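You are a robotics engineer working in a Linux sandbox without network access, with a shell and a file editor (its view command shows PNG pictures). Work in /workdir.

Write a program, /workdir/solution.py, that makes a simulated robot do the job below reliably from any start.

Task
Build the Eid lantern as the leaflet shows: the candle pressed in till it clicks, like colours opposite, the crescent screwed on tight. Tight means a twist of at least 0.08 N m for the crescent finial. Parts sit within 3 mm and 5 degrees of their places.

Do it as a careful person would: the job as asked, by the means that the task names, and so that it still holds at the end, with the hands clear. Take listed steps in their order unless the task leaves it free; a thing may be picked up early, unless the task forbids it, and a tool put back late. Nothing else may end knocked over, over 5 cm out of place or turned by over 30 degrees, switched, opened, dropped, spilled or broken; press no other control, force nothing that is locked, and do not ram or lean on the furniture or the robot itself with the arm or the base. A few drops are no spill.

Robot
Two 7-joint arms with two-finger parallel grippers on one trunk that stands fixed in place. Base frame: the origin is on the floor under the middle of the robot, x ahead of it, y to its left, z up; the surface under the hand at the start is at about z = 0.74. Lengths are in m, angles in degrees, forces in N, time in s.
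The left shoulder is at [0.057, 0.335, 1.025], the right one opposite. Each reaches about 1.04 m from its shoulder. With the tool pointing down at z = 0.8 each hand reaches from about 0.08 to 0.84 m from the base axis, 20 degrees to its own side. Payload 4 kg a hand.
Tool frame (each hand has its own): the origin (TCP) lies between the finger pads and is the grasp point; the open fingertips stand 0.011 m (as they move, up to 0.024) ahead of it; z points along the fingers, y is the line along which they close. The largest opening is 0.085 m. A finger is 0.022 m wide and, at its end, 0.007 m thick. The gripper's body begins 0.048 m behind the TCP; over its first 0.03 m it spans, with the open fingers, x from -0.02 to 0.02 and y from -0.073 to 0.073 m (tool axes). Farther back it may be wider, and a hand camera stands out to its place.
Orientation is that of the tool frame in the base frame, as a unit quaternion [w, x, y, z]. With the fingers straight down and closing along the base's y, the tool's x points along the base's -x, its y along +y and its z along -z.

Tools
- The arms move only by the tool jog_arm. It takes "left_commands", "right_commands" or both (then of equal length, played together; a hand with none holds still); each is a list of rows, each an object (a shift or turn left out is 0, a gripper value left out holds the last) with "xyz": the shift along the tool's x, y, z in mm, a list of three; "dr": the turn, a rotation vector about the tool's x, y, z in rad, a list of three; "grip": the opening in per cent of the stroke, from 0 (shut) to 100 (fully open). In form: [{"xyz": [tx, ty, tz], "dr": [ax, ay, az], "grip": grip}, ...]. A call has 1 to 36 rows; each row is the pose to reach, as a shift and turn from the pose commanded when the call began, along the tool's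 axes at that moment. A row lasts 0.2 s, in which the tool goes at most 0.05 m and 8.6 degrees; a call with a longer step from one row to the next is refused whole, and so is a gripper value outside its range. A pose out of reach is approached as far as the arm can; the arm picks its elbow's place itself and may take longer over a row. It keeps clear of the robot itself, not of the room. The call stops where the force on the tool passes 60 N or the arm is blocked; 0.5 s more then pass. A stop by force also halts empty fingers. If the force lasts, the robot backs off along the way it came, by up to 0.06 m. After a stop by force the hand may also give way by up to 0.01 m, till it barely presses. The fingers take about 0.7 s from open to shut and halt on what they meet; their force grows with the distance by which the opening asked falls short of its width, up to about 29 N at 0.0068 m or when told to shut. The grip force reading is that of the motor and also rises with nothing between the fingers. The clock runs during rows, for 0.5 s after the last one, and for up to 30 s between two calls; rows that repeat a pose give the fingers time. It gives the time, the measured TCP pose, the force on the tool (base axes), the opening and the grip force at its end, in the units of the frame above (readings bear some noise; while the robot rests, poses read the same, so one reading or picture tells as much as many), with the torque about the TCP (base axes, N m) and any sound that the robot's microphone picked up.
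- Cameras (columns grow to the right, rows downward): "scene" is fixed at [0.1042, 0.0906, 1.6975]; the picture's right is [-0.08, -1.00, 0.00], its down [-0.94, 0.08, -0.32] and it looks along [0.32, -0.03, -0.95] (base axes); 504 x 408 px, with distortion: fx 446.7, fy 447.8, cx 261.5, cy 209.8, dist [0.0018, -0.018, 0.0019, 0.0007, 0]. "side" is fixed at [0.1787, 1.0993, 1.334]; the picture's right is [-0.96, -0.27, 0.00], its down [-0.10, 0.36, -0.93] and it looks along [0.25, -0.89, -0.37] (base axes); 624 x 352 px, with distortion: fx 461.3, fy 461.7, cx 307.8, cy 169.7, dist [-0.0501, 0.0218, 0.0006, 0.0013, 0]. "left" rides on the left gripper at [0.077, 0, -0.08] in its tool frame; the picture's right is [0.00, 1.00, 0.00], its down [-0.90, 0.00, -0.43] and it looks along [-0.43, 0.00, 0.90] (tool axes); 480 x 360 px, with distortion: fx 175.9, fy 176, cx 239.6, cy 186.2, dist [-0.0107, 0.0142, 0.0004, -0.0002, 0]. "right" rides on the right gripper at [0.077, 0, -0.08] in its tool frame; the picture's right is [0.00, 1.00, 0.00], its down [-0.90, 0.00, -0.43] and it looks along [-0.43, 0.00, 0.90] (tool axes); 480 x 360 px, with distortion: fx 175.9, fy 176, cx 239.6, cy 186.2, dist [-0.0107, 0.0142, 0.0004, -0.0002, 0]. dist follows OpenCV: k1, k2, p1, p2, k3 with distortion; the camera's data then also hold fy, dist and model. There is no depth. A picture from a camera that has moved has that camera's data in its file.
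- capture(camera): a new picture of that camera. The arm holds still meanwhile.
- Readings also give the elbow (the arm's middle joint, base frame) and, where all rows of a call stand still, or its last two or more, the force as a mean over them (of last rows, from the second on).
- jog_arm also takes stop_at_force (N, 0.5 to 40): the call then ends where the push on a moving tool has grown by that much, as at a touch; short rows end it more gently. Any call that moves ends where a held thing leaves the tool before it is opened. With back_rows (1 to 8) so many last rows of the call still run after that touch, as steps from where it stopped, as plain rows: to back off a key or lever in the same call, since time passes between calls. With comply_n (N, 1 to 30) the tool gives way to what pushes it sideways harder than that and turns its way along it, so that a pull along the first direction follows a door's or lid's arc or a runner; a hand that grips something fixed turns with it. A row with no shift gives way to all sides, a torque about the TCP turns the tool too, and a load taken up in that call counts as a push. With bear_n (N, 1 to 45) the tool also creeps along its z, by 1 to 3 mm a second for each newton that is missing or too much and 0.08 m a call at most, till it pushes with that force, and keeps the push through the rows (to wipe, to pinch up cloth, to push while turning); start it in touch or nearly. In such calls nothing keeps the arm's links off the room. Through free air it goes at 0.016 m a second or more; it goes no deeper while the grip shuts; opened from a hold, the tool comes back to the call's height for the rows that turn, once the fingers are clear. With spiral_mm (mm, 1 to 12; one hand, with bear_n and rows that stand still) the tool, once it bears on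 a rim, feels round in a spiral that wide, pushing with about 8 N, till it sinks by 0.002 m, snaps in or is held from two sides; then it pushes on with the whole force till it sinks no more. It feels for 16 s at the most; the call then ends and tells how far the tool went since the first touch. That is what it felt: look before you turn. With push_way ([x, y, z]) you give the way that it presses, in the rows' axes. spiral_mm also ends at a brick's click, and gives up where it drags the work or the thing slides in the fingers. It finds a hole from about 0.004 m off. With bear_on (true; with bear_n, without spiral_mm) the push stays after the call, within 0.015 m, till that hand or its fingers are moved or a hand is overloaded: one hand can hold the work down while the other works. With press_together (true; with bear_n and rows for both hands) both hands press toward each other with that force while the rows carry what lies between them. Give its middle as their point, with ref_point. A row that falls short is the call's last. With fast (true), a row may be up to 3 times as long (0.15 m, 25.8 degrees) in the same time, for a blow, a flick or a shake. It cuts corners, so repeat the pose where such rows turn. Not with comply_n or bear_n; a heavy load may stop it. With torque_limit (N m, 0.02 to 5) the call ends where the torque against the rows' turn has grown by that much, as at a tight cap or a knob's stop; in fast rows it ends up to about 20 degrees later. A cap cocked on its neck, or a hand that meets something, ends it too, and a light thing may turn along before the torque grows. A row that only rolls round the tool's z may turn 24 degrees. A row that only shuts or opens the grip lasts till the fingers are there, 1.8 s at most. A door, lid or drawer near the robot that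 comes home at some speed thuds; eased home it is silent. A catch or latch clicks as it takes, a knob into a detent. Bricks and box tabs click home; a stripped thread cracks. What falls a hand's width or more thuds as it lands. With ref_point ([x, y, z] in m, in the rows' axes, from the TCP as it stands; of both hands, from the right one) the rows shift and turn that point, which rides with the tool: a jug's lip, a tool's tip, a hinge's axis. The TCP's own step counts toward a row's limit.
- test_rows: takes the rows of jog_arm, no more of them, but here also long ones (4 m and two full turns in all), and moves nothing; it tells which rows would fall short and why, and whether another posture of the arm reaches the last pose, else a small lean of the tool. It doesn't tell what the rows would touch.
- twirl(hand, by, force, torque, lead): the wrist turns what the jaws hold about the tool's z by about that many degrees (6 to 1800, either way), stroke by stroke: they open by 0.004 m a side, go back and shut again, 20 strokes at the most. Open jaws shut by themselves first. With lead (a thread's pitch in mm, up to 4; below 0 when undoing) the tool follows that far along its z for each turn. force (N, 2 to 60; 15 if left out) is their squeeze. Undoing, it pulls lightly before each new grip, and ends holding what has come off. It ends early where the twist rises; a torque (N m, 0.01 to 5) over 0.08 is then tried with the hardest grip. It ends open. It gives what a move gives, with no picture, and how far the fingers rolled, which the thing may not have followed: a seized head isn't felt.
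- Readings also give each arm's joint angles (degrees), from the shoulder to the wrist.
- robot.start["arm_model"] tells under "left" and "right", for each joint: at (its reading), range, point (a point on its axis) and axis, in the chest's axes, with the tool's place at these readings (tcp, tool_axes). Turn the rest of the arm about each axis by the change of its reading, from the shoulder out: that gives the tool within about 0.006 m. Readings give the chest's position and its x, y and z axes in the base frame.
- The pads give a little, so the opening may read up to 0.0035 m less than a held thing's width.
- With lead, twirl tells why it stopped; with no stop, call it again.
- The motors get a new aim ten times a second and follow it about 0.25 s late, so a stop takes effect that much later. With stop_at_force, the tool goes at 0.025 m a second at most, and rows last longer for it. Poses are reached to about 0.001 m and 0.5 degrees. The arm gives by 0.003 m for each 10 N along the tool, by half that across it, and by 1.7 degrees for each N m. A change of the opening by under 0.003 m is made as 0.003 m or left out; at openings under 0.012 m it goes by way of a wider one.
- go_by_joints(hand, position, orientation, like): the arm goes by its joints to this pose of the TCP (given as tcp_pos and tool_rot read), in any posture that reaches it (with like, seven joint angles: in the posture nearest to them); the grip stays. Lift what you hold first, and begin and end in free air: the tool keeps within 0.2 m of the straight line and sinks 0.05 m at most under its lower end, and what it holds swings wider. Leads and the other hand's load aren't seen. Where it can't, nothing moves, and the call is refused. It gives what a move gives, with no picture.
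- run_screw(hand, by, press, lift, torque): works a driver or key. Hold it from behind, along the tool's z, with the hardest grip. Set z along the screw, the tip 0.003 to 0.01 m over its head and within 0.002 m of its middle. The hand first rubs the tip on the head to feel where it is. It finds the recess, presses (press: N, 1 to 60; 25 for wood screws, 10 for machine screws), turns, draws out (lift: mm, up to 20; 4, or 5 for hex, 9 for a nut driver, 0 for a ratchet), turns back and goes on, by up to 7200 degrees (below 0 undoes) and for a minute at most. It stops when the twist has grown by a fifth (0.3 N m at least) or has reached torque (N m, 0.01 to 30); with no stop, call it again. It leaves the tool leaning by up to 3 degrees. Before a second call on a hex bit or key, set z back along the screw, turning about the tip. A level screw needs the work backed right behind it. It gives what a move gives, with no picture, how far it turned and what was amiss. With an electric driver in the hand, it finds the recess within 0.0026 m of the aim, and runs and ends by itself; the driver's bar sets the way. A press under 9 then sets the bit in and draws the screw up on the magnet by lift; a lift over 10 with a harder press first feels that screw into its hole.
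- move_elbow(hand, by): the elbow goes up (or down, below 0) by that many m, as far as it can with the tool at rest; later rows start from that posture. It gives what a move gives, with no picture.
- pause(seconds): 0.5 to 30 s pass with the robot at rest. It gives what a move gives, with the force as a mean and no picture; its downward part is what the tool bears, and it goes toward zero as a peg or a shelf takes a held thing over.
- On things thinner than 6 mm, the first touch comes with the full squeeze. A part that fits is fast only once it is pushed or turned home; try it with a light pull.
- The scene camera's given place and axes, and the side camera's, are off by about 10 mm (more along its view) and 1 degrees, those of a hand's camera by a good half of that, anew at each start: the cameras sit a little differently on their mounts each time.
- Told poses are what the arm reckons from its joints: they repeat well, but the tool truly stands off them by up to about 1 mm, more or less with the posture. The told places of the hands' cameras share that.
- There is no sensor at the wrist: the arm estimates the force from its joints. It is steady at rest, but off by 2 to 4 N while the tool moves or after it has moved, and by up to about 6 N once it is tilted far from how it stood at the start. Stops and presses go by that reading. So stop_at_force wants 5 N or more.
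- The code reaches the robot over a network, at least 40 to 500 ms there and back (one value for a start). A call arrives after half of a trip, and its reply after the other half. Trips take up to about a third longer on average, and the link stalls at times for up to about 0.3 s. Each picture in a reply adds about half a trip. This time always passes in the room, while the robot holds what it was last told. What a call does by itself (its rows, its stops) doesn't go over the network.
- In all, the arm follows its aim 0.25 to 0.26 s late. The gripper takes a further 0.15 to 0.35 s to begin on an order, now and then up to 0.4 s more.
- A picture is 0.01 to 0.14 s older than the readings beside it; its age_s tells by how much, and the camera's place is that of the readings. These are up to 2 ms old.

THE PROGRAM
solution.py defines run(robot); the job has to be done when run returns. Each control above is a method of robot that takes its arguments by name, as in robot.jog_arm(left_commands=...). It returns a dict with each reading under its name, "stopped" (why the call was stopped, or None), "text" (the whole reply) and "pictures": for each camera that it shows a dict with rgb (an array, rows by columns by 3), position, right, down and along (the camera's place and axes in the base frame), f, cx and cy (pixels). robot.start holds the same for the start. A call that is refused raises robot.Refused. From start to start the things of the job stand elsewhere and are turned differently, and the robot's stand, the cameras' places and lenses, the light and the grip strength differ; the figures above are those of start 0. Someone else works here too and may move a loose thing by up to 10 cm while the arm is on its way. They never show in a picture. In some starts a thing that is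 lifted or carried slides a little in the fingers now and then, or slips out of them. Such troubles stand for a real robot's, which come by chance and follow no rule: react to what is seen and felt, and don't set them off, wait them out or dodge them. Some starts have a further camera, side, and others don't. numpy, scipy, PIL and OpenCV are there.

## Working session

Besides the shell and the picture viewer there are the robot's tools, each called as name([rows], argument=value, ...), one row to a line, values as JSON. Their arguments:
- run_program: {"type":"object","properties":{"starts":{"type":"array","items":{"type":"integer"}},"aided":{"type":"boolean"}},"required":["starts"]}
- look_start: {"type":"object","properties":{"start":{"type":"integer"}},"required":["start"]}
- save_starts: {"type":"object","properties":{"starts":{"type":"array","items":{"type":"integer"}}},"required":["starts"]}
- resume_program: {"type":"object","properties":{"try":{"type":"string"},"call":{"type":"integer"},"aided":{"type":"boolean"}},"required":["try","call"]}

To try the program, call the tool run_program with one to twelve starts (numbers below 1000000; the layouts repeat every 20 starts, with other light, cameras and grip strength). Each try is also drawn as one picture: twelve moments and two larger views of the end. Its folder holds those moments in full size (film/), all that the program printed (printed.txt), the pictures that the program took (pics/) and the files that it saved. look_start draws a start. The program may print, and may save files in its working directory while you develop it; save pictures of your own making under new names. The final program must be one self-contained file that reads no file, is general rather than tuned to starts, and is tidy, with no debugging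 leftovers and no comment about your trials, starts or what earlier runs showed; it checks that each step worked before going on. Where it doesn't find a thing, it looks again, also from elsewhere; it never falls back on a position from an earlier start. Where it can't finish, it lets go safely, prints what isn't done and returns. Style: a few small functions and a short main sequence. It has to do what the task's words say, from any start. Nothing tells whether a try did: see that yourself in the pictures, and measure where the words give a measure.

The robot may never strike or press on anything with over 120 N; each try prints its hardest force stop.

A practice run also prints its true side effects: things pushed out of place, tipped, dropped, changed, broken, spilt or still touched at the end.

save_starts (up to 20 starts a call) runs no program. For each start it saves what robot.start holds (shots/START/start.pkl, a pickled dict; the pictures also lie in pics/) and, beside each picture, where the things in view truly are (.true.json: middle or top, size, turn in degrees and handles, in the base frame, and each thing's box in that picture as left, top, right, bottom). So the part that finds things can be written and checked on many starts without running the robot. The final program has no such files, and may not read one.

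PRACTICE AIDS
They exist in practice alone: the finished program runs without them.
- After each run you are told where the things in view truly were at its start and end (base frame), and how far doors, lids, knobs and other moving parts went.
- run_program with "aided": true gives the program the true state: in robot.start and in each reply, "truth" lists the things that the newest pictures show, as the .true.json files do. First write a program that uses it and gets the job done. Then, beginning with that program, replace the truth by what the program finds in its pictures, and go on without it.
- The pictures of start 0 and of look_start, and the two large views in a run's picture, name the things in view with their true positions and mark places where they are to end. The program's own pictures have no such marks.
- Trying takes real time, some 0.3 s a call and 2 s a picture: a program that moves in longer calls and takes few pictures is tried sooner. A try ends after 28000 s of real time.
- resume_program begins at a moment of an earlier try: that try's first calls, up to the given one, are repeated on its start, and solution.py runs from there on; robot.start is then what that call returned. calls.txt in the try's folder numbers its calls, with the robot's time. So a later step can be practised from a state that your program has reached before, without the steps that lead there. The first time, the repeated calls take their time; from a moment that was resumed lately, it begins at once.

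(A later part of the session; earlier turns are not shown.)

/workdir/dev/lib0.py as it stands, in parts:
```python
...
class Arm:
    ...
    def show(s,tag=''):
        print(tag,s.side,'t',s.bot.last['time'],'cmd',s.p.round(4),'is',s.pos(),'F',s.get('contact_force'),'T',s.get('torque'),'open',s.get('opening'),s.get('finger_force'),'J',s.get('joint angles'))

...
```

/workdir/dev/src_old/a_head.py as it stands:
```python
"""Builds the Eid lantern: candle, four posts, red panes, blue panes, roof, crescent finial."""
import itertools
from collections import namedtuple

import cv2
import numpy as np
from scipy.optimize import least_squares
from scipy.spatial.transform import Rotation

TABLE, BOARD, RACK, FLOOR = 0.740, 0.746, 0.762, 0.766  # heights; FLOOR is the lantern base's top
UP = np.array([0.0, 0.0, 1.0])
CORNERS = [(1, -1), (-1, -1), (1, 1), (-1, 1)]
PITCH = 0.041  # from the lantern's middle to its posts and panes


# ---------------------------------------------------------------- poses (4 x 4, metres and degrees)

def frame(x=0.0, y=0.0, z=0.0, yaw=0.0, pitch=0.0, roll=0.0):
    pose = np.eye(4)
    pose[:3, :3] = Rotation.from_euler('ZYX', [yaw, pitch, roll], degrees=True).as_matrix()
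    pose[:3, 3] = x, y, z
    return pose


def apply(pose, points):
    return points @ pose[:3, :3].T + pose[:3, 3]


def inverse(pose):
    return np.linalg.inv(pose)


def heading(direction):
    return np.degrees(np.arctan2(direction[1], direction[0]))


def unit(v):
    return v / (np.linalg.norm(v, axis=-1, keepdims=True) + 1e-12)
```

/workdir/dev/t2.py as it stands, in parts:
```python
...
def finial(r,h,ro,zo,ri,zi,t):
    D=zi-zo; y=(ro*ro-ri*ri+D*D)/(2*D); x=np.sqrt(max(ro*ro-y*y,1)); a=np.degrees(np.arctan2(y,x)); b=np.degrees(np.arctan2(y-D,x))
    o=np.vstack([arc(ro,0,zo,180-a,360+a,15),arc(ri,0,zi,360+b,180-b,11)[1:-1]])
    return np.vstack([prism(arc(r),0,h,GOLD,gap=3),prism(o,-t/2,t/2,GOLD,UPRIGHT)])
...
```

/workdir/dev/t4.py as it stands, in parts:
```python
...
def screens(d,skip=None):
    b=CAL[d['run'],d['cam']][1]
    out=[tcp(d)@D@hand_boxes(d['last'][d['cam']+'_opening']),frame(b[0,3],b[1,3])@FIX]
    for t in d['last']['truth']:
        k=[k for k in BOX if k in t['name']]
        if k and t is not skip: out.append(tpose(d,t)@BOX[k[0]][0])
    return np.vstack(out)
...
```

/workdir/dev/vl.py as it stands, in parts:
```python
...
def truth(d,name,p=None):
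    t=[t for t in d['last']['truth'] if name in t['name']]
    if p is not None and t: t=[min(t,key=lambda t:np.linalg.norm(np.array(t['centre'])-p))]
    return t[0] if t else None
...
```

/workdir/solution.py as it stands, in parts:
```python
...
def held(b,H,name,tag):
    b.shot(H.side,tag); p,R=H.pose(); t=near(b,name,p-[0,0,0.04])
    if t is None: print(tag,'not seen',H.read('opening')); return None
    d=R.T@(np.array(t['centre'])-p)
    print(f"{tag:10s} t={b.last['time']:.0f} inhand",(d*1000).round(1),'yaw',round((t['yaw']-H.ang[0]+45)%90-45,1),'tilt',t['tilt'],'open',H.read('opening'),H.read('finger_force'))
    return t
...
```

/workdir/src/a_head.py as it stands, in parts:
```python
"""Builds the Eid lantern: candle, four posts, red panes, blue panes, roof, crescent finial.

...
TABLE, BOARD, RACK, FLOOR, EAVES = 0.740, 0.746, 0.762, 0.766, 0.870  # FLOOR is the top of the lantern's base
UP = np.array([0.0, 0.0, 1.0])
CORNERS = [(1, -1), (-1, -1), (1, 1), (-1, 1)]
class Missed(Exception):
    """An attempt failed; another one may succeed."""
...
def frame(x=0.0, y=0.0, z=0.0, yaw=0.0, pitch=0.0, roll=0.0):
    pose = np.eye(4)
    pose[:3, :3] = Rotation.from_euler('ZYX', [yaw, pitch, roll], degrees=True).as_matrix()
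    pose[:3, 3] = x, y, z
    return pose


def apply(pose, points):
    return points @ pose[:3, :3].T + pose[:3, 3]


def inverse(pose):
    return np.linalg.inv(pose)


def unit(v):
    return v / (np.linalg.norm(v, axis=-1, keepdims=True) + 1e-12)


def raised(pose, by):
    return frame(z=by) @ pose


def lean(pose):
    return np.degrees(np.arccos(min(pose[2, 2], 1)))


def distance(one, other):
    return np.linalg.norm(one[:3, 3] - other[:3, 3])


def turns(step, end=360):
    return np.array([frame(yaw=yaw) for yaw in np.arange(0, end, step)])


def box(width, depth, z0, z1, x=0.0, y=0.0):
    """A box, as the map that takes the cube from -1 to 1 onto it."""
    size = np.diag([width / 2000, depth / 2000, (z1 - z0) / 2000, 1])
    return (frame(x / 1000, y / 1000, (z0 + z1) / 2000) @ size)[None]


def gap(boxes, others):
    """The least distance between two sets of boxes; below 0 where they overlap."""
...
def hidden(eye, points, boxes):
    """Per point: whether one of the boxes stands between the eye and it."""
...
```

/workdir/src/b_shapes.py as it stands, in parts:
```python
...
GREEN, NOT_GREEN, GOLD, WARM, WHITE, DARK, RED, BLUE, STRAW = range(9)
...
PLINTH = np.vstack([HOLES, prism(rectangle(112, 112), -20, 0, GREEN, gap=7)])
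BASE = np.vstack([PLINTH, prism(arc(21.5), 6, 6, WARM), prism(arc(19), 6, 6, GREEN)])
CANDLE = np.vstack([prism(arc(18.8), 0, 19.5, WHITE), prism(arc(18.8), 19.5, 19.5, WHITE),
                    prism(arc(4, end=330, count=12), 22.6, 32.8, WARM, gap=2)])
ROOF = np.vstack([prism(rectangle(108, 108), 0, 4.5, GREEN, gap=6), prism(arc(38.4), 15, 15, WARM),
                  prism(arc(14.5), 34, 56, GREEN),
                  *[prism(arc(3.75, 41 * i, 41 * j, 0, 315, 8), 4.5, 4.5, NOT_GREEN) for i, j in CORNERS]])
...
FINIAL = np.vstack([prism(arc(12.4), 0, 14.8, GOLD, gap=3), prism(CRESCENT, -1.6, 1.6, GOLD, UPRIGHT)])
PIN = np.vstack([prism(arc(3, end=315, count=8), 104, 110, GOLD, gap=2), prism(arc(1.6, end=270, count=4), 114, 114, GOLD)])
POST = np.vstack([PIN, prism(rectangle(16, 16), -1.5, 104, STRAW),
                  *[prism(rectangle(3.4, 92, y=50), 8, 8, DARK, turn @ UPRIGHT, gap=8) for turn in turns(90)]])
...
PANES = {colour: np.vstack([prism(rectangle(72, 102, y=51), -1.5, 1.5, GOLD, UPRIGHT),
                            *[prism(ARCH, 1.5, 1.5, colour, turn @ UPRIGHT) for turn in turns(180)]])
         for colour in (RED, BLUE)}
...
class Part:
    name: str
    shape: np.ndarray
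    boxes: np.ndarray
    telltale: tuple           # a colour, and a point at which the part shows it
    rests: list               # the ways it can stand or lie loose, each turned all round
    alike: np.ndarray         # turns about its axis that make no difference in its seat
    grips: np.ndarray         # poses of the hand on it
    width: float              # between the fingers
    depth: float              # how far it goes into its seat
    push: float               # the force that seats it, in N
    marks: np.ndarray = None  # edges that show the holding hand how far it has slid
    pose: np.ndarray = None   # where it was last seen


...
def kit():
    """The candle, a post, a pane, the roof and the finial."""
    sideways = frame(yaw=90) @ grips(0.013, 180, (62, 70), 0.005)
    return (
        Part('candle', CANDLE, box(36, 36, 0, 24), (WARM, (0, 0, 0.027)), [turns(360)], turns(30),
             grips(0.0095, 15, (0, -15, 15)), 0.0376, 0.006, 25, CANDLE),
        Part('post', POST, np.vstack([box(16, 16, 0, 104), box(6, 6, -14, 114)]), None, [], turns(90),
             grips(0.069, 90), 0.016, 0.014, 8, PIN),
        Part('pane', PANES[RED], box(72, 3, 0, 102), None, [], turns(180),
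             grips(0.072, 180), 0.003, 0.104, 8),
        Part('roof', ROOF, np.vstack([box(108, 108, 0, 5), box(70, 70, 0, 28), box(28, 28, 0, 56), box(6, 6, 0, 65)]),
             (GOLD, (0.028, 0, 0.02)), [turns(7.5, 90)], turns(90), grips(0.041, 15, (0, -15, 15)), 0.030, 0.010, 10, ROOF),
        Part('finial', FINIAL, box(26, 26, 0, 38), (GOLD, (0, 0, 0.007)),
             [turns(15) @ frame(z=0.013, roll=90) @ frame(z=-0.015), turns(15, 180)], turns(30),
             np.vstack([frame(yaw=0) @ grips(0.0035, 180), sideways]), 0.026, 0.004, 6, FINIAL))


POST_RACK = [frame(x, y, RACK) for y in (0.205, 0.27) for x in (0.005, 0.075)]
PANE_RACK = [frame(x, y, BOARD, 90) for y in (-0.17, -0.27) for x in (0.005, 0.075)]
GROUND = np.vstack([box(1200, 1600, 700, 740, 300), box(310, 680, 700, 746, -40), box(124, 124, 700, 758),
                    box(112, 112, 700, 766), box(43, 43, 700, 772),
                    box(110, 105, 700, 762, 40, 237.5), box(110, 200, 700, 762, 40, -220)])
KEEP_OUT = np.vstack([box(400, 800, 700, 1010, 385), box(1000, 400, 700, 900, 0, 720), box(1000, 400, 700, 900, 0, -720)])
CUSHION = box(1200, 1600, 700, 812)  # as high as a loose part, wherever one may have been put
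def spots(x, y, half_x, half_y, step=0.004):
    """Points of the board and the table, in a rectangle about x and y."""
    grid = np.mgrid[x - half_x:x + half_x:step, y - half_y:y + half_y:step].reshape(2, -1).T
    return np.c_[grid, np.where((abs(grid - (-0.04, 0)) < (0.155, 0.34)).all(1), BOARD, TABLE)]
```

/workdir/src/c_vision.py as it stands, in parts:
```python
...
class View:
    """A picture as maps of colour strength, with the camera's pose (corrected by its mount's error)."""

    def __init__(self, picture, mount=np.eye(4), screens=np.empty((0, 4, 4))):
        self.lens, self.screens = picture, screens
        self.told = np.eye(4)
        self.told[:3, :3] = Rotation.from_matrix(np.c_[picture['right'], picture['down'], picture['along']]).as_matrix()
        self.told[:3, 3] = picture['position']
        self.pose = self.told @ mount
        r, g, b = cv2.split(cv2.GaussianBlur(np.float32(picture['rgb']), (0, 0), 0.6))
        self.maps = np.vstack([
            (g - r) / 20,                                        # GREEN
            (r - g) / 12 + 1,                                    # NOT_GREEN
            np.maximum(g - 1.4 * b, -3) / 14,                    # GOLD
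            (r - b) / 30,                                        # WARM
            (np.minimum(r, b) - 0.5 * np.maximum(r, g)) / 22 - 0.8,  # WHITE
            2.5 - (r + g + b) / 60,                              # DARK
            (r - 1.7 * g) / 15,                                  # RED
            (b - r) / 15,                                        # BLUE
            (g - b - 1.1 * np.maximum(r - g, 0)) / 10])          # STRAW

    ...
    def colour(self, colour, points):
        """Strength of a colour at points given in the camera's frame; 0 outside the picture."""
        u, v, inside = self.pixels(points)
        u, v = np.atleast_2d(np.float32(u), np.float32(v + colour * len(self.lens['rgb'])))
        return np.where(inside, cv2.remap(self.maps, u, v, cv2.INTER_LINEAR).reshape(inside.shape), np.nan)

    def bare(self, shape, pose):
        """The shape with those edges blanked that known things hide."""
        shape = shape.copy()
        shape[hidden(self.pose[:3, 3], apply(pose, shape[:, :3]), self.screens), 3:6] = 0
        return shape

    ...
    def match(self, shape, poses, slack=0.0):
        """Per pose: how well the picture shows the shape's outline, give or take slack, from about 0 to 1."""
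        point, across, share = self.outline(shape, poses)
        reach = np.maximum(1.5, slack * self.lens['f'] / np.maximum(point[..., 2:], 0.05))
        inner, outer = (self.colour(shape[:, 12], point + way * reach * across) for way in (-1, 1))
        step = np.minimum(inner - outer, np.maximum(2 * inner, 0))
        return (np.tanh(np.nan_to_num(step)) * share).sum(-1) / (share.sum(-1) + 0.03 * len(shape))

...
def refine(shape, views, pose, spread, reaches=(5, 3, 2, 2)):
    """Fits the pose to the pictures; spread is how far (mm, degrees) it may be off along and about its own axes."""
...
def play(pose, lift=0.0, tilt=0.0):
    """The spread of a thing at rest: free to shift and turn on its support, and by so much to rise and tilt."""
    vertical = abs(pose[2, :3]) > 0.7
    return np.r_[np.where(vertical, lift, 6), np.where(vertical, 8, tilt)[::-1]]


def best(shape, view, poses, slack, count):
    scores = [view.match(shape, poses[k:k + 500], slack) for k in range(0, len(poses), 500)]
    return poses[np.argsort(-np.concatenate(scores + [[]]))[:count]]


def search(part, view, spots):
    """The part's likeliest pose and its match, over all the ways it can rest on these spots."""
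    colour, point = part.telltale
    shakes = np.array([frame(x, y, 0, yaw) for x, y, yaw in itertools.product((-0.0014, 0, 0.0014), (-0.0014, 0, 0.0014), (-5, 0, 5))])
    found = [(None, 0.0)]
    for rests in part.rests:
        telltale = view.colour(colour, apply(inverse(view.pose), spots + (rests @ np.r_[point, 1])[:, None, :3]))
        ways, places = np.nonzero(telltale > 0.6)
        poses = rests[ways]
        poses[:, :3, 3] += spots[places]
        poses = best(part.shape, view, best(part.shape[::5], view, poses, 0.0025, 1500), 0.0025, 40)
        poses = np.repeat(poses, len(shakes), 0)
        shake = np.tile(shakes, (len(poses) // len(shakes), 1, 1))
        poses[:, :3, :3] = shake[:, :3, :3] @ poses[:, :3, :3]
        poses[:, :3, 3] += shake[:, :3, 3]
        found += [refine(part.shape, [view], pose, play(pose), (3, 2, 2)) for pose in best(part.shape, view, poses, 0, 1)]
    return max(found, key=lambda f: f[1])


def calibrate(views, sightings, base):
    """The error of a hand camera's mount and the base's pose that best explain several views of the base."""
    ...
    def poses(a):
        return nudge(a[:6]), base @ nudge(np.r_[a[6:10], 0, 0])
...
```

View /workdir/v/m.png

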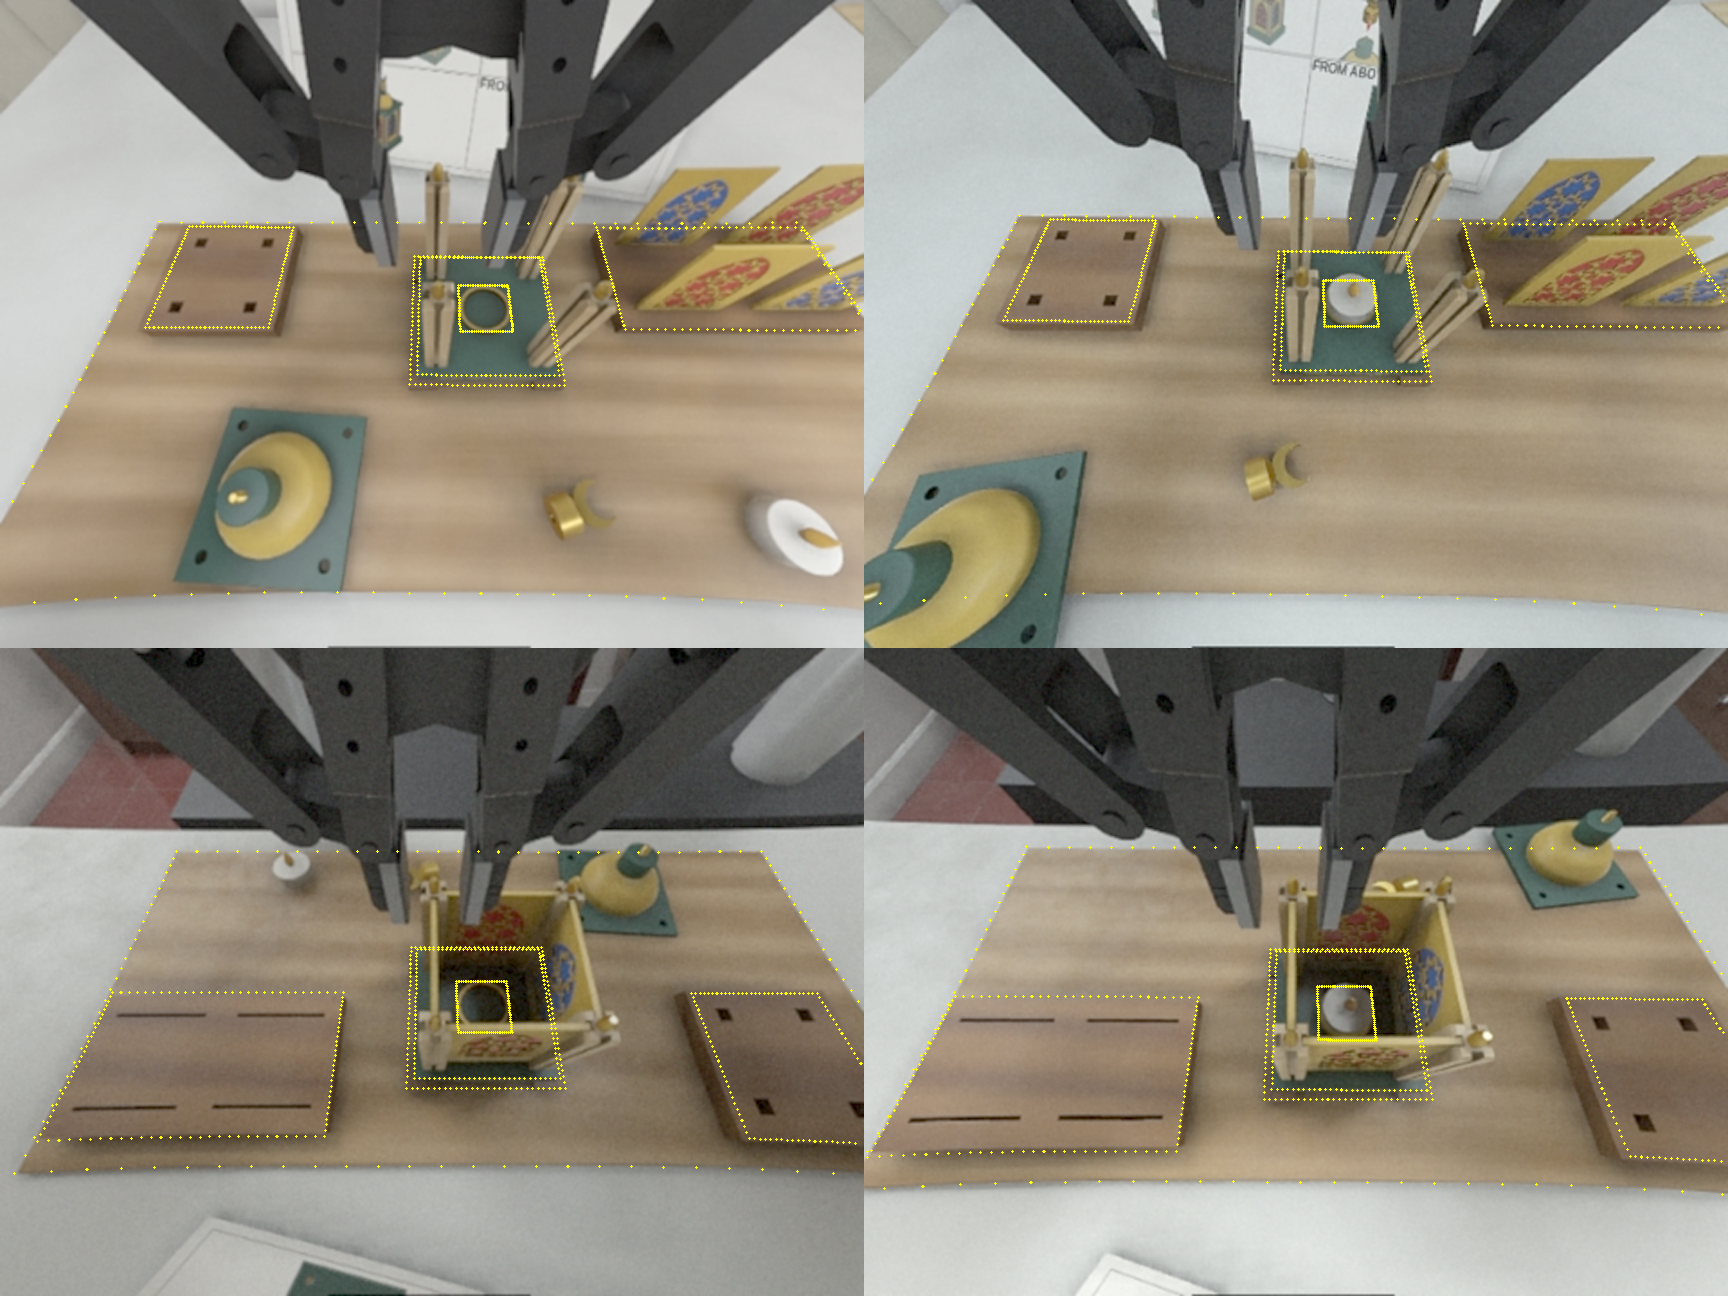

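```bash
cd /workdir && python3 - <<'E'
s=open('src/b_shapes.py').read()
a=s.index("    grips: np.ndarray "); b=s.index("POST_RACK =")
s=s[:a]+'''    grips: list               # poses of the hand on it, each with the width between the fingers
    depth: float              # how far it goes into its seat
    push: float               # the force that seats it, in N
    marks: np.ndarray = None  # edges that show the holding hand how far it has slid
    pose: np.ndarray = None   # where it was last seen


def grips(width, place, step, pitches=(0,), past=0.0):
    """Grips with the fingertips at a place on a part, or so far past it, turned all round its z."""
    return [(place @ turn @ frame(pitch=pitch) @ frame(z=TIP - past), width) for turn in turns(step) for pitch in pitches]


def kit():
    """The candle, a post, a pane, the roof and the finial."""
    finial_grips = (grips(0.026, frame(z=0.0035), 180)
                    + grips(0.026, frame(z=0.014, yaw=90), 180, (62, 70), 0.005)
                    + grips(0.026, frame(z=0.009, roll=-90) @ frame(yaw=90), 180, (-25, 0, 25), 0.005)
                    + grips(0.037, frame(z=0.019, roll=-90), 180, (-25, 0, 25), 0.005))
    return (
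        Part('candle', CANDLE, box(36, 36, 0, 24), (WARM, (0, 0, 0.027)), [turns(360)], turns(30),
             grips(0.0376, frame(z=0.0095), 15, (0, -15, 15)), 0.006, 25, CANDLE),
        Part('post', POST, np.vstack([box(16, 16, 0, 104), box(6, 6, -14, 114)]), None, [], turns(90),
             grips(0.016, frame(z=0.069), 90), 0.014, 8, PIN),
        Part('pane', PANES[RED], box(72, 3, 0, 102), None, [], turns(180),
             grips(0.003, frame(z=0.072), 180), 0.104, 8),
        Part('roof', ROOF, np.vstack([box(108, 108, 0, 5), box(70, 70, 0, 28), box(28, 28, 0, 56), box(6, 6, 0, 65)]),
             (GOLD, (0.028, 0, 0.02)), [turns(7.5, 90)], turns(90),
             grips(0.030, frame(z=0.041), 15, (0, -15, 15)), 0.010, 10, ROOF),
        Part('finial', FINIAL, box(26, 26, 0, 38), (GOLD, (0, 0, 0.007)),
             [turns(15) @ frame(z=0.013, roll=90) @ frame(z=-0.015), turns(15, 180)], turns(30),
             finial_grips, 0.008, 6, FINIAL))


'''+s[b:]
open('src/b_shapes.py','w').write(s)
s=open('src/a_head.py').read()
s=s.replace("UP = np.array","TIP = 0.0225  # how far the fingertips stand ahead of the TCP on a part\nUP = np.array")
open('src/a_head.py','w').write(s)
s=open('src/c_vision.py').read()
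s=s.replace("mount=np.eye(4), screens=np.empty((0, 4, 4))):","mount=np.eye(4), origin=np.eye(4), screens=np.empty((0, 4, 4))):")
s=s.replace("self.pose = self.told @ mount","self.pose = inverse(origin) @ self.told @ mount")
s=s.replace("""    found = [(None, 0.0)]
""","""    spots = spots[~hidden(view.pose[:3, 3], spots + 0.012 * UP, view.screens)]
    found = [(None, 0.0)]
""")
open('src/c_vision.py','w').write(s.rstrip('\n')+'\n\n\n')
E
cat > src/d_hand.py <<'E'
# ---------------------------------------------------------------- the hands
# A hand's pose is that of its TCP with z pointing up the arm and x away from the camera.

FLIP = np.diag([-1.0, 1, -1, 1])  # between a hand's frame and its tool frame
EYE = np.array([-0.077, 0, 0.08])
ROOM = 0.018  # how much wider than a part the fingers open


def hand_boxes(opening):
    half = 500 * opening
    tip = 24.5 - 13.5 * (half / 42.5) ** 2.2
    finger = np.vstack([box(22, 9, -tip, 12 - tip, y=half + 4.5), box(22, 14, 12 - tip, 36 - tip, y=half + 7),
                        box(28, 30, 36 - tip, 66 - tip, y=half + 15)])
    return np.vstack([finger, frame(yaw=180) @ finger, box(40, 146, 48, 110), box(95, 76, 75, 160, 8),
                      box(65, 36, 68, 135, -72), box(96, 96, 150, 360)])


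class Hand:
    """One arm with its gripper, its camera and what it holds."""

    def __init__(self, job, side):
        self.job, self.side, self.sign = job, side, 1 if side == 'left' else -1
        self.origin, self.mount = frame(0.48), np.eye(4)  # the bench frame as this arm reckons it; the camera's error
        self.base = frame(z=FLOOR)
        self.part = self.held = self.width = None

    def read(self, name):
        return self.job.readings[f'{self.side}_{name}']

    def pose(self):
        told = frame(*self.read('tcp_pos'))
        told[:3, :3] = Rotation.from_quat(np.roll(self.read('tool_rot'), -1)).as_matrix()
        return inverse(self.origin) @ told @ FLIP

    def numbers(self, pose):
        """Place, yaw, pitch and roll, with the yaw as the wrist can turn to it."""
        yaw, pitch, roll = Rotation.from_matrix(pose[:3, :3]).as_euler('ZYX', degrees=True)
        middle = 130 * self.sign
        return np.r_[pose[:3, 3], middle + (yaw - middle + 180) % 360 - 180, pitch, roll]

    def between(self, poses, stride=1):
        """Poses a row apart (or so many rows) on the way through these poses."""
        way = []
        for a, b in zip(map(self.numbers, poses), map(self.numbers, poses[1:])):
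            rows = max(np.linalg.norm(b[:3] - a[:3]) / 0.04, abs(b[3:] - a[3:]).sum() / 7.5, 1e-6) / stride
            way += [frame(*numbers) for numbers in np.linspace(a, b, int(np.ceil(rows)) + 1)[1:]]
        return np.array(way)

    def rows(self, poses):
        moves = FLIP @ inverse(self.pose()) @ poses @ FLIP
        return {f'{self.side}_commands': [
            {'xyz': (1000 * move[:3, 3]).tolist(), 'dr': Rotation.from_matrix(move[:3, :3]).as_rotvec().tolist()}
            for move in moves]}

    def comfort(self, pose):
        """How far the pose lies within the arm's reach and the wrist's turn, on the scale of a clearance."""
        span = np.linalg.norm(apply(self.origin @ pose, 0.31 * UP) - (0.057, 0.335 * self.sign, 1.025))
        return min((span - 0.25) / 3, (0.725 - span) / 3, (145 - abs(self.numbers(pose)[3] - 130 * self.sign)) / 2000)

    def reaches(self, poses):
        rows = self.rows(self.between([self.pose(), *poses], 7))
        return 'fall short' not in self.job.call('test_rows', **rows)['text']

    def route(self, start, end):
        """The lowest way up, across and down that keeps the hand and its load clear of everything."""
        bulk = hand_boxes(self.read('opening'))
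        if self.part:
            bulk = np.vstack([bulk, self.held @ self.part.boxes])
        others = np.vstack([self.job.things(self.part), self.job.bounds(self), CUSHION])
        for height in np.arange(0.85, 1.2, 0.02):
            way = [raised(pose, max(height - pose[2, 3], 0)) for pose in (start, end)]
            if all(gap(pose @ bulk, others) > 0.02 for pose in [way[0], *self.between(way)]):
                return [*way, end]
        raise Missed(f'the {self.side} hand has no free way')

    def go(self, *poses, **options):
        """Moves through the poses; only a guarded move may end early."""
        way = self.between([self.pose(), *poses])
        for k in range(0, len(way), 36):
            reply = self.job.call('jog_arm', **self.rows(way[k:k + 36]), **options)
            if reply['stopped'] and options:
                break
            error = self.numbers(self.pose()) - self.numbers(way[k:k + 36][-1])
            if reply['stopped'] or np.linalg.norm(error[:3]) > 0.012 or abs(error[3:]).max() > 4:
                raise Missed(f'the {self.side} arm fell short ({reply["stopped"]})')
        return reply

    def travel(self, pose):
        self.job.make_way(self)
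        self.go(*self.route(self.pose(), pose))

    def park(self):
        self.go(*self.route(self.pose(), inverse(self.origin) @ frame(0.36, 0.47 * self.sign, 1.02, 60 * self.sign)))

    def open(self, width):
        self.job.call('jog_arm', **{f'{self.side}_commands': [{'grip': min(100, width / 0.00085)}]})

    def holds(self):
        return abs(self.read('opening') - self.width) < min(0.004, 0.6 * self.width)

    def look(self, part=None):
        """A picture in which to look for the part, with all else that is known as screens."""
        picture = self.job.call('capture', camera=self.side)['pictures'][self.side]
        fingers = self.pose() @ hand_boxes(self.read('opening') + 0.004)
        return View(picture, self.mount, self.origin, np.vstack([fingers, GROUND, self.job.things(part)]))


class Job:
    """The robot, its latest readings and the parts."""

    def __init__(self, robot):
        self.robot, self.readings = robot, dict(robot.start)
        self.hands, self.busy = [Hand(self, 'left'), Hand(self, 'right')], None
        self.chance = np.random.default_rng(0)
        self.candle, post, pane, self.roof, self.finial = kit()
        self.posts = [replace(post, pose=pose) for pose in POST_RACK]
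        self.panes = [replace(pane, pose=pose) for pose in PANE_RACK]

    def call(self, name, **arguments):
        try:
            reply = getattr(self.robot, name)(**arguments)
        except self.robot.Refused as refusal:
            raise Missed(f'{name} was refused: {refusal}')
        self.readings.update(reply)
        return reply

    def things(self, but=None):
        parts = [self.candle, *self.posts, *self.panes, self.roof, self.finial]
        return np.vstack([part.pose @ part.boxes for part in parts if part is not but and part.pose is not None])

    def bounds(self, hand):
        """What a hand must keep clear of besides the parts: the leaflet, the table's far ends and the robot's stand."""
        return np.vstack([KEEP_OUT, inverse(hand.origin) @ box(320, 1000, 780, 910)])

    def make_way(self, hand):
        if self.busy not in (None, hand):
            self.busy.park()
        self.busy = hand


E
cat > src/e_find.py <<'E'
# ---------------------------------------------------------------- finding the base and the parts

def facing(point, reach, yaw, pitch=0, roll=0, off=(15, 0)):
    """The hand's pose whose camera sees the point at this distance, so many degrees off its middle."""
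    sight = frame(pitch=off[0], roll=-off[1])[:3, :3] @ (0.43, 0, -0.9)
    return frame(*point, yaw, pitch, roll) @ frame(*(-reach * sight - EYE))


def find_base(job):
    """Sets the bench frame roughly, from a picture taken high above."""
    base = replace(job.roof, shape=BASE, telltale=(GREEN, (0.035, 0, 0)), rests=[frame(yaw=-30) @ turns(6, 61)])
    for (x, y), hand in itertools.product([(0, 0), (-0.05, 0.1), (-0.05, -0.1)], job.hands):
        hand.travel(frame(x, y, 1.04, 20 * hand.sign))
        view = hand.look()
        view.screens = view.screens[:6]
        places = spots(-0.02, 0, 0.18, 0.25) * (1, 1, 0) + FLOOR * UP
        pose, score = search(base, view, places)
        if score > 0.3:
            pose, score = refine(BASE, [view], pose, (5, 5, 5, 2, 2, 2))
        note('base', hand.side, score, pose)
        if score > 0.6:
            origin = hand.origin @ frame(pose[0, 3], pose[1, 3], 0, np.degrees(np.arctan2(pose[1, 0], pose[0, 0])))
            job.hands[0].origin = job.hands[1].origin = origin
            return
    raise Missed('the base is not to be seen')


def tune(hand):
    """Looks at the base from all round, to learn the camera's true mount and the bench frame; gives the views."""
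    shifts = np.array([frame(x, y, FLOOR) for x, y, _ in spots(0, 0, 0.025, 0.025, 0.002)])
    views, sightings = [], []
    for reach, yaw, pitch, roll, off in [(0.30, 5, 0, 0, (15, 0)), (0.16, 5, 0, 0, (15, 0)), (0.22, 60, -15, 0, (10, 20)),
                                         (0.24, 90, 20, 0, (20, -15)), (0.17, 180, 0, 0, (15, 0)),
                                         (0.28, 180, 0, 0, (30, 0)), (0.22, 90, 0, 20, (5, 0))]:
        pose = facing(FLOOR * UP, reach, yaw * hand.sign, pitch, roll * hand.sign, off)
        if hand.comfort(pose) > 0:
            hand.travel(pose)
            view = hand.look()
            view.screens = view.screens[:6]
            seen, score = refine(BASE, [view], best(BASE, view, shifts, 0.002, 1)[0], (5, 5, 5, 2, 2, 2))
            note('cal', score)
            if score > 0.55:
                views.append(view)
                sightings.append(seen)
    if len(views) < 5:
        raise Missed(f'the {hand.side} camera does not show the base well enough')
    hand.mount, base, residual = calibrate(views, sightings, hand.origin @ hand.base)
    hand.origin = raised(base, -FLOOR)
    note('tuned', residual, hand.mount, hand.origin)
    if residual > 0.5:
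        raise Missed(f'the views of the {hand.side} camera do not agree')


def sort_panes(job):
    """The panes in the rack by their colour: the two red ones, then the two blue ones."""
    hand, window = job.hands[1], np.mgrid[-0.016:0.017:0.004, 0:1, 0.04:0.081:0.004].reshape(3, -1).T
    for x, yaw in [(-0.07, -15), (0.03, -165), (-0.12, -30)]:
        hand.travel(frame(x, -0.2, 0.96, yaw))
        view = hand.look()
        redness = []
        for pane in job.panes:
            points = apply(pane.pose, window)
            points = apply(inverse(view.pose), points[~hidden(view.pose[:3, 3], points, view.screens)])
            redness.append(np.sum(view.colour(RED, points) > 1) - np.sum(view.colour(BLUE, points) > 1) if len(points) else 0)
        note('colours', np.array(redness))
        if sorted(np.sign(redness) * (np.abs(redness) > 8)) == [-1, -1, 1, 1]:
            for pane, red in zip(job.panes, np.array(redness) > 0):
                pane.name, pane.shape = ('red pane', PANES[RED]) if red else ('blue pane', PANES[BLUE])
            return sorted(job.panes, key=lambda pane: pane.name != 'red pane')
    raise Missed('two red and two blue panes are not to be seen in the rack')


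def survey(job, parts):
    """Looks over the bench for loose parts, from more places if one does not show."""
    scores = dict.fromkeys(parts, 0.4)
    lookouts = [(-0.08, 0, 20), (-0.08, -0.22, 20), (-0.08, 0.22, 20), (-0.1, 0.14, 90), (-0.1, -0.14, 90),
                (-0.04, -0.2, 180), (-0.04, 0.2, 180)]
    for k, (x, y, yaw) in enumerate(lookouts):
        wanted = [part for part in parts if scores[part] < (0.68 if k < 3 else 0.45)]
        if not wanted:
            break
        hand = job.hands[int(y < 0)] if y else job.busy
        hand.travel(frame(x + job.chance.uniform(-0.01, 0.01), y, 1.01, yaw * hand.sign))
        view = hand.look()
        for part in wanted:
            view.screens = np.vstack([view.screens[:10], GROUND, job.things(part)])
            pose, score = search(part, view, spots(-0.06, 0, 0.22, 0.45))
            note('survey', k, part.name, score, pose)
            if score > scores[part]:
                part.pose, scores[part] = pose, score


def viewpoints(job, hand, part):
    """Pairs of poses from which the hand sees the part from two sides, the best first."""
    points, faces = apply(part.pose, part.shape[:, :3]), part.shape[:, 6:9] @ part.pose[:3, :3].T
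    things, bulk = np.vstack([job.things(part), GROUND]), hand_boxes(hand.read('opening'))
    others = np.vstack([job.things(), job.bounds(hand), CUSHION])
    def merit(pose):
        eye = apply(pose, EYE)
        if hand.comfort(pose) < 0.003 or gap(pose @ bulk, others) < 0.02:
            return 0
        showing = np.maximum((faces * unit(eye - points)).sum(1), 0) * ~hidden(eye, points, things)
        return showing.mean() / np.linalg.norm(eye - points.mean(0)) ** 0.7
    pairs = [[frame(*points.mean(0), yaw * hand.sign) @ frame(0.06, side * 0.45 * (rise + 0.08), rise) for side in (-1, 1)]
             for yaw in range(15, 250, 25) for rise in (0.11, 0.16, 0.21)]
    merits = np.array([min(map(merit, pair)) for pair in pairs]) * job.chance.uniform(0.85, 1, len(pairs))
    return [pairs[k] for k in np.argsort(-merits) if merits[k] > 0]


def look_round(job, part):
    """Two views of the part, by the hand on its side if that can."""
    y = part.pose[1, 3]
    for hand in sorted(job.hands, key=lambda hand: -hand.sign * y - 0.06 * (hand is job.busy)):
        for pair in viewpoints(job, hand, part)[:4]:
            job.make_way(hand)
            pair.sort(key=lambda pose: distance(pose, hand.pose()))
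            if hand.reaches([*hand.route(hand.pose(), pair[0]), *hand.route(*pair)]):
                views = []
                for pose in pair:
                    hand.travel(pose)
                    views.append(hand.look(part))
                return views
    raise Missed(f'there is no view of the {part.name}')


def inspect(job, part):
    """Measures the part near where it was last seen; tells whether it is there."""
    views, (x, y, z) = look_round(job, part), part.pose[:3, 3]
    built = max(abs(x), abs(y)) < 0.05 and z > RACK
    guesses = [raised(part.pose, by) for by in ((0, 0.005, 0.01) if built else (0,))]
    if part.rests and not built:
        guesses += [search(replace(part, rests=[rests]), view, spots(x, y, 0.03, 0.03))[0] for rests in part.rests for view in views]
    found = [refine(part.shape, views, pose, play(pose, 4 * built)) for pose in guesses if pose is not None]
    pose, score = max(found, key=lambda f: f[1])
    tilted, better = refine(part.shape, views, pose, play(pose, 4, 6))
    note('inspect', part.name, score, pose, better, tilted, truth=part)
    if better > score + 0.06:
        pose, score = tilted, better
    if score > part.sure:
        part.pose = pose
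    return score > part.sure


def locate(job, part):
    if part.pose is None or not inspect(job, part):
        if part.rests:
            part.pose = None
            survey(job, [part])
        if part.pose is None or not inspect(job, part):
            raise Missed(f'the {part.name} is not to be found')


E
cat > src/f_task.py <<'E'
# ---------------------------------------------------------------- handling the parts

def ease(job, hand, part, pose, width):
    """The room that the open hand has at a pose and above it, counting in the arm's reach; below 0 if it has none."""
    way = np.array([raised(pose, by) for by in (0, 0.03, 0.06, 0.1)])
    room = min(hand.comfort(way[0]), hand.comfort(way[2]), 0.015)
    if room > 0:
        bulk = way[:, None] @ hand_boxes(width + ROOM)
        room = min(room, 5 * gap(bulk[0], GROUND), gap(bulk, np.vstack([job.things(part), job.bounds(hand)])))
    return room


def plans(job, part, targets):
    """Hands, grips and targets with which the part can be moved, the roomiest first."""
    def effort(hand, pose):
        return 1e-4 * min(lean(pose), 25) + 1e-5 * abs(hand.numbers(pose)[3] - 130 * hand.sign) - 0.004 * hand.sign * pose[1, 3]
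    found = []
    for hand in job.hands:
        picks = [(ease(job, hand, part, part.pose @ grip, width), effort(hand, part.pose @ grip), grip, width)
                 for grip, width in part.grips if lean(part.pose @ grip) < 36]
        for room, cost, grip, width in sorted(picks, key=lambda pick: pick[1] - pick[0])[:6]:
            for target in targets if room > 0 else []:
                least = min(room, ease(job, hand, part, target @ grip, width)) if lean(target @ grip) < 75 else 0
                if least > 0:
                    found.append((cost + effort(hand, target @ grip) - least, least, hand, grip, width, target))
    return [plan[1:] for plan in sorted(found, key=lambda plan: plan[0])]


def pick(hand, part, grip, width):
    """Grips the part, once a last look has shown that it is still there."""
    pose = part.pose @ grip
    hand.travel(raised(pose, 0.06))
    hand.open(width + ROOM)
    if hand.go(raised(pose, 0.05), pose, stop_at_force=8)['stopped']:
        raise Missed(f'something is in the way of the {part.name}')
    if part.marks is not None:
        seen, score = refine(part.shape, [hand.look(part)], part.pose, play(part.pose) / 6)
        note('at grip', score, inverse(part.pose) @ seen)
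        if score < 0.25 or distance(seen, part.pose) > 0.003:
            raise Missed(f'the {part.name} has moved')
        part.pose = seen
    hand.part, hand.held, hand.width = part, inverse(grip), width
    hand.held[[0, 2], 3] = (inverse(hand.pose()) @ part.pose)[[0, 2], 3]
    hand.open(0)
    note('gripped', hand.read('opening'), grip @ hand.held)
    if not hand.holds():
        raise Missed(f'the fingers missed the {part.name}')


def check_hold(hand):
    """Sees whether the part is still in the fingers and how far it has slid; gives the view."""
    part, view = hand.part, hand.look(hand.part)
    if not hand.holds():
        raise Missed(f'the {part.name} has slipped out')
    if part.marks is not None:
        slides = np.array([raised(hand.pose() @ hand.held, -by) for by in np.arange(-0.004, 0.02, 0.0005)])
        pose = best(view.bare(part.marks, slides[8]), view, slides, 0, 1)[0]
        sideways = abs(hand.held[1, :3]) > 0.7
        spread = (1.5, 1.5, 1, 1, 0, 0) if part.shape is ROOF else np.r_[0.7 * sideways, 0, 0, 0]
        pose, score = refine(part.shape, [view], pose, spread, (3, 2, 2))
        note('hold', view.match(part.marks, pose), score, inverse(hand.pose() @ hand.held) @ pose, truth=part)
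        if view.match(part.marks, pose) > 0.25:
            hand.held = inverse(hand.pose()) @ pose
    part.pose = hand.pose() @ hand.held
    return view


def lower(hand, target, depth, push):
    """Lowers the held part until it meets a force; gives the reply and how far it then is above the target."""
    aim = target @ inverse(hand.held)
    reply = hand.go(raised(aim, depth + 0.012), raised(aim, depth + 0.005), stop_at_force=6)
    note('near', inverse(target) @ hand.pose() @ hand.held, truth=hand.part)
    if not reply['stopped']:
        reply = hand.go(raised(aim, depth + 0.003), raised(aim, -0.004 - 0.0004 * push), stop_at_force=push)
    note('lowered', inverse(target) @ hand.pose() @ hand.held, reply['stopped'], 'snap' in reply['text'])
    return reply, (hand.pose() @ hand.held)[2, 3] - target[2, 3]


def insert(hand, seat):
    """Sets the held part into a seat on the base; where it lands on the rim, feels round for the way in."""
    part, limit = hand.part, 0.4 * hand.part.depth
    hand.travel(raised(hand.base @ seat @ inverse(hand.held), part.depth + 0.025))
    view = check_hold(hand)
    if seat[2, 3] < 0.05:
        view.screens = np.vstack([view.screens, part.pose @ part.boxes])
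        base, score = refine(PLINTH, [view], hand.base, (0.5, 0.5, 0, 0.3, 0, 0), (3, 2, 2))
        note('base now', score, raised(base, -FLOOR))
        hand.base = base if score > 0.45 else hand.base
    target = hand.base @ seat
    reply, short = lower(hand, target, part.depth, part.push)
    if short > limit:
        check_hold(hand)
        short = part.pose[2, 3] - target[2, 3]
    if short > limit:
        reply = hand.job.call('jog_arm', **hand.rows([hand.pose()] * 3), bear_n=max(part.push, 10), spiral_mm=5)
        note('SPIRAL', reply['text'][-300:])
        reply = hand.go(raised(hand.pose(), -short - 0.01), stop_at_force=part.push)
        short = (hand.pose() @ hand.held)[2, 3] - target[2, 3]
    if short > limit or not hand.holds():
        raise Missed(f'the {part.name} does not go home')
    return 'snap' in reply['text']


def set_down(hand, target):
    hand.travel(raised(target @ inverse(hand.held), 0.045))
    check_hold(hand)
    lower(hand, target, 0.016, 6)


def let_go(hand):
    """Opens the fingers and draws the hand up."""
    if hand.part:
        hand.part.pose = hand.pose() @ hand.held if hand.holds() else hand.part.pose
        hand.open(hand.width + ROOM)
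        hand.part = None
    hand.go(raised(hand.pose(), 0.05))


def take(job, part, targets):
    """Picks the part up in a way that can bring it to one of the targets; gives the hand and that target."""
    for room, hand, grip, width, target in plans(job, part, targets)[:12]:
        job.make_way(hand)
        start, end = part.pose @ grip, target @ grip
        clear = max(start[2, 3] + 0.06, end[2, 3] + part.depth + 0.025)
        way = [*hand.route(hand.pose(), start), raised(start, clear - start[2, 3]), raised(end, clear - end[2, 3]), end]
        ok = hand.reaches(way)
        note('plan', part.name, hand.side, room * 1000, hand.numbers(start)[3:], hand.numbers(end), ok)
        if ok:
            pick(hand, part, grip, width)
            return hand, target
    return None, None


def free_ground(job, part):
    """The places on the board that have most room round them."""
    others = np.vstack([job.things(part), GROUND[2:]])
    places = [frame(*spot) for spot in spots(-0.12, 0, 0.03, 0.2, 0.04)]
    return sorted(places, key=lambda place: -min(gap(place @ part.boxes, others), 0.09) + 0.05 * abs(place[1, 3]))[:4]


def stand_up(job, part):
    """Stands a lying part on free ground; one that is hemmed in is first laid there."""
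    for rest in (np.eye(4), frame(0, 0, 0.013, roll=90) @ frame(z=-0.015)):
        hand, target = take(job, part, [place @ turn @ rest for place in free_ground(job, part) for turn in turns(30)])
        if hand:
            set_down(hand, target)
            return let_go(hand)
    raise Missed(f'there is no way to grip the {part.name}')


def screw(hand):
    """Turns the finial on its stud until the twist rises, and rises again at once on a new grip."""
    start, rolled, tight = hand.pose(), 0, 0
    for _ in range(9):
        reply = hand.job.call('twirl', hand=hand.side, by=720, force=15, torque=0.15, lead=1.0)
        note('twirl', reply['stopped'], reply.get('fingers rolled'), hand.pose(), truth=hand.job.finial)
        hand.part, turned = None, abs(reply.get('fingers rolled', 0))
        rolled += turned
        tight = tight + 1 if 'twist' in (reply['stopped'] or '') and (turned < 40 or not tight) else 0
        if tight == 2:
            return hand.open(hand.width + ROOM)
        hand.go(raised(start, -min(rolled / 360000, 0.006)))
    raise Missed('the finial does not come tight')


def seated(job, part, seat):
    """Whether the pictures show the part in its seat."""
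    target = job.busy.base @ seat
    part.pose = max(target @ part.alike, key=lambda pose: pose[:3, 0] @ part.pose[:3, 0])
    return inspect(job, part) and distance(part.pose, target) < 0.003 and lean(part.pose) < 4


def try_to_fit(job, part, seat):
    """One attempt to bring the part from where it is to its seat; tells whether it is there."""
    locate(job, part)
    if lean(part.pose) > 45:
        stand_up(job, part)
        return False
    home = part.pose
    hand, target = take(job, part, frame(z=FLOOR) @ seat @ part.alike)
    if not hand:
        raise Missed(f'there is no way to grip the {part.name}')
    try:
        clicked = insert(hand, raised(target, -FLOOR))
    except Missed:
        if hand.holds():
            set_down(hand, home)
        raise
    if part is job.finial:
        screw(hand)
        seat = raised(seat, -0.006)
    let_go(hand)
    return clicked or seated(job, part, seat)


def fit(job, part, seat):
    for _ in range(7):
        try:
            if try_to_fit(job, part, seat):
                return
        except Missed as miss:
            print(f'Trying again: {miss}.')
            let_go(job.busy)
    raise Missed(f'the {part.name} could not be fitted')


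def build(job):
    for hand in job.hands:
        hand.park()
    find_base(job)
    for hand in job.hands:
        tune(hand)
    panes = sort_panes(job)
    survey(job, [job.roof, job.candle, job.finial])
    fit(job, job.candle, frame())
    for post, (i, j) in zip(job.posts, CORNERS):
        fit(job, post, frame(0.041 * i, 0.041 * j))
    for pane, yaw in zip(panes, (-90, 90, 0, 180)):
        fit(job, pane, frame(yaw=yaw) @ frame(y=0.041))
    fit(job, job.roof, frame(z=EAVES - FLOOR))
    fit(job, job.finial, frame(z=EAVES - FLOOR + 0.062))


def run(robot):
    job = Job(robot)
    try:
        build(job)
        print('The lantern is built.')
    except Missed as miss:
        print(f'The lantern is not finished: {miss}.')
    if job.busy:
        job.busy.park()
E
python3 - <<'E'
s=open('/workdir/src/b_shapes.py').read()
s=s.replace("    marks: np.ndarray = None","    sure: float               # the match above which two views surely show it\n    marks: np.ndarray = None")
s=s.replace("0.006, 25, CANDLE","0.006, 25, 0.45, CANDLE").replace("0.014, 8, PIN","0.014, 8, 0.2, PIN").replace("0.104, 8)","0.104, 8, 0.25)").replace("0.010, 10, ROOF","0.010, 10, 0.4, ROOF").replace("0.008, 6, FINIAL","0.008, 6, 0.4, FINIAL")
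open('/workdir/src/b_shapes.py','w').write(s)
E
cat > dev/dbg.py <<'E'


# ---- development only
import pickle as _pickle, time as _time
_JOB=[None]; _N=[0]; _T0=_time.time()
def _six(T): return np.r_[T[:3,3]*1000,Rotation.from_matrix(T[:3,:3]).as_euler('ZYX',degrees=True)]
def _fmt(x):
    if isinstance(x,np.ndarray):
        if x.shape==(4,4): x=_six(x)
        return '['+' '.join(('%.1f'%v if abs(v)>=1 or x.shape!=(6,) or True else '') for v in x.ravel())+']'
    if isinstance(x,(float,np.floating)): return '%.3g'%x
    return str(x)[:300].replace('the force on the tool changed by as much as was asked; the commanded pose now lies on the row\'s line, as far along as the tool got','force')
def note(*a,truth=None):
    job=_JOB[0]; extra=''
    if truth is not None and job.readings.get('truth'):
        ts=[t for t in job.readings['truth'] if truth.name.split()[-1] in t['name']]
        if ts and truth.pose is not None:
            h=job.busy; ref=h.origin@(h.pose()@h.held if h.part is truth else truth.pose)
            t=min(ts,key=lambda t:np.linalg.norm(np.array(t['centre'])-ref[:3,3]-[0,0,0.03]))
            b0=_B0[0]; extra=' TRUE %s y%s t%s'%(_fmt((np.array(t['centre'])-[b0[0],b0[1],0])*1000),t['yaw'],t['tilt'])
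    print('%4.0f #%d'%(job.readings['time'],_N[0]),*map(_fmt,a),extra)
_B0=[[0,0]]
_init=Job.__init__
def _new(self,robot):
    _init(self,robot); _JOB[0]=self
    for t in robot.start.get('truth',[]):
        if 'base' in t['name']: _B0[0]=t['centre']
Job.__init__=_new
_look=Hand.look
def _newlook(self,part=None):
    v=_look(self,part); _N[0]+=1
    _pickle.dump(dict(pic=v.lens,mount=self.mount,origin=self.origin,screens=v.screens,side=self.side,pose=self.pose(),part=part and part.name,part_pose=part and part.pose,held=self.held if self.part else None,opening=self.read('opening'),truth=self.job.readings.get('truth')),open('v%03d.pkl'%_N[0],'wb'))
    return v
Hand.look=_newlook
E
cat > dev/mk.py <<'E'
import sys,re,glob
s=''.join(open(f).read() for f in sorted(glob.glob('/workdir/src/[a-z]_*.py')))
if 'final' in sys.argv:
    s=re.sub(r'^ *note\(.*\n','',s,flags=re.M)
else: s+=open('/workdir/dev/dbg.py').read()
for extra in sys.argv[1:]:
    if extra.endswith('.py'): s+=open(extra).read()
open('/workdir/solution.py','w').write(s); compile(s,'s','exec'); print(len(s.split('\n')),'lines')
E
python3 dev/mk.py
```

```text
912 lines
```

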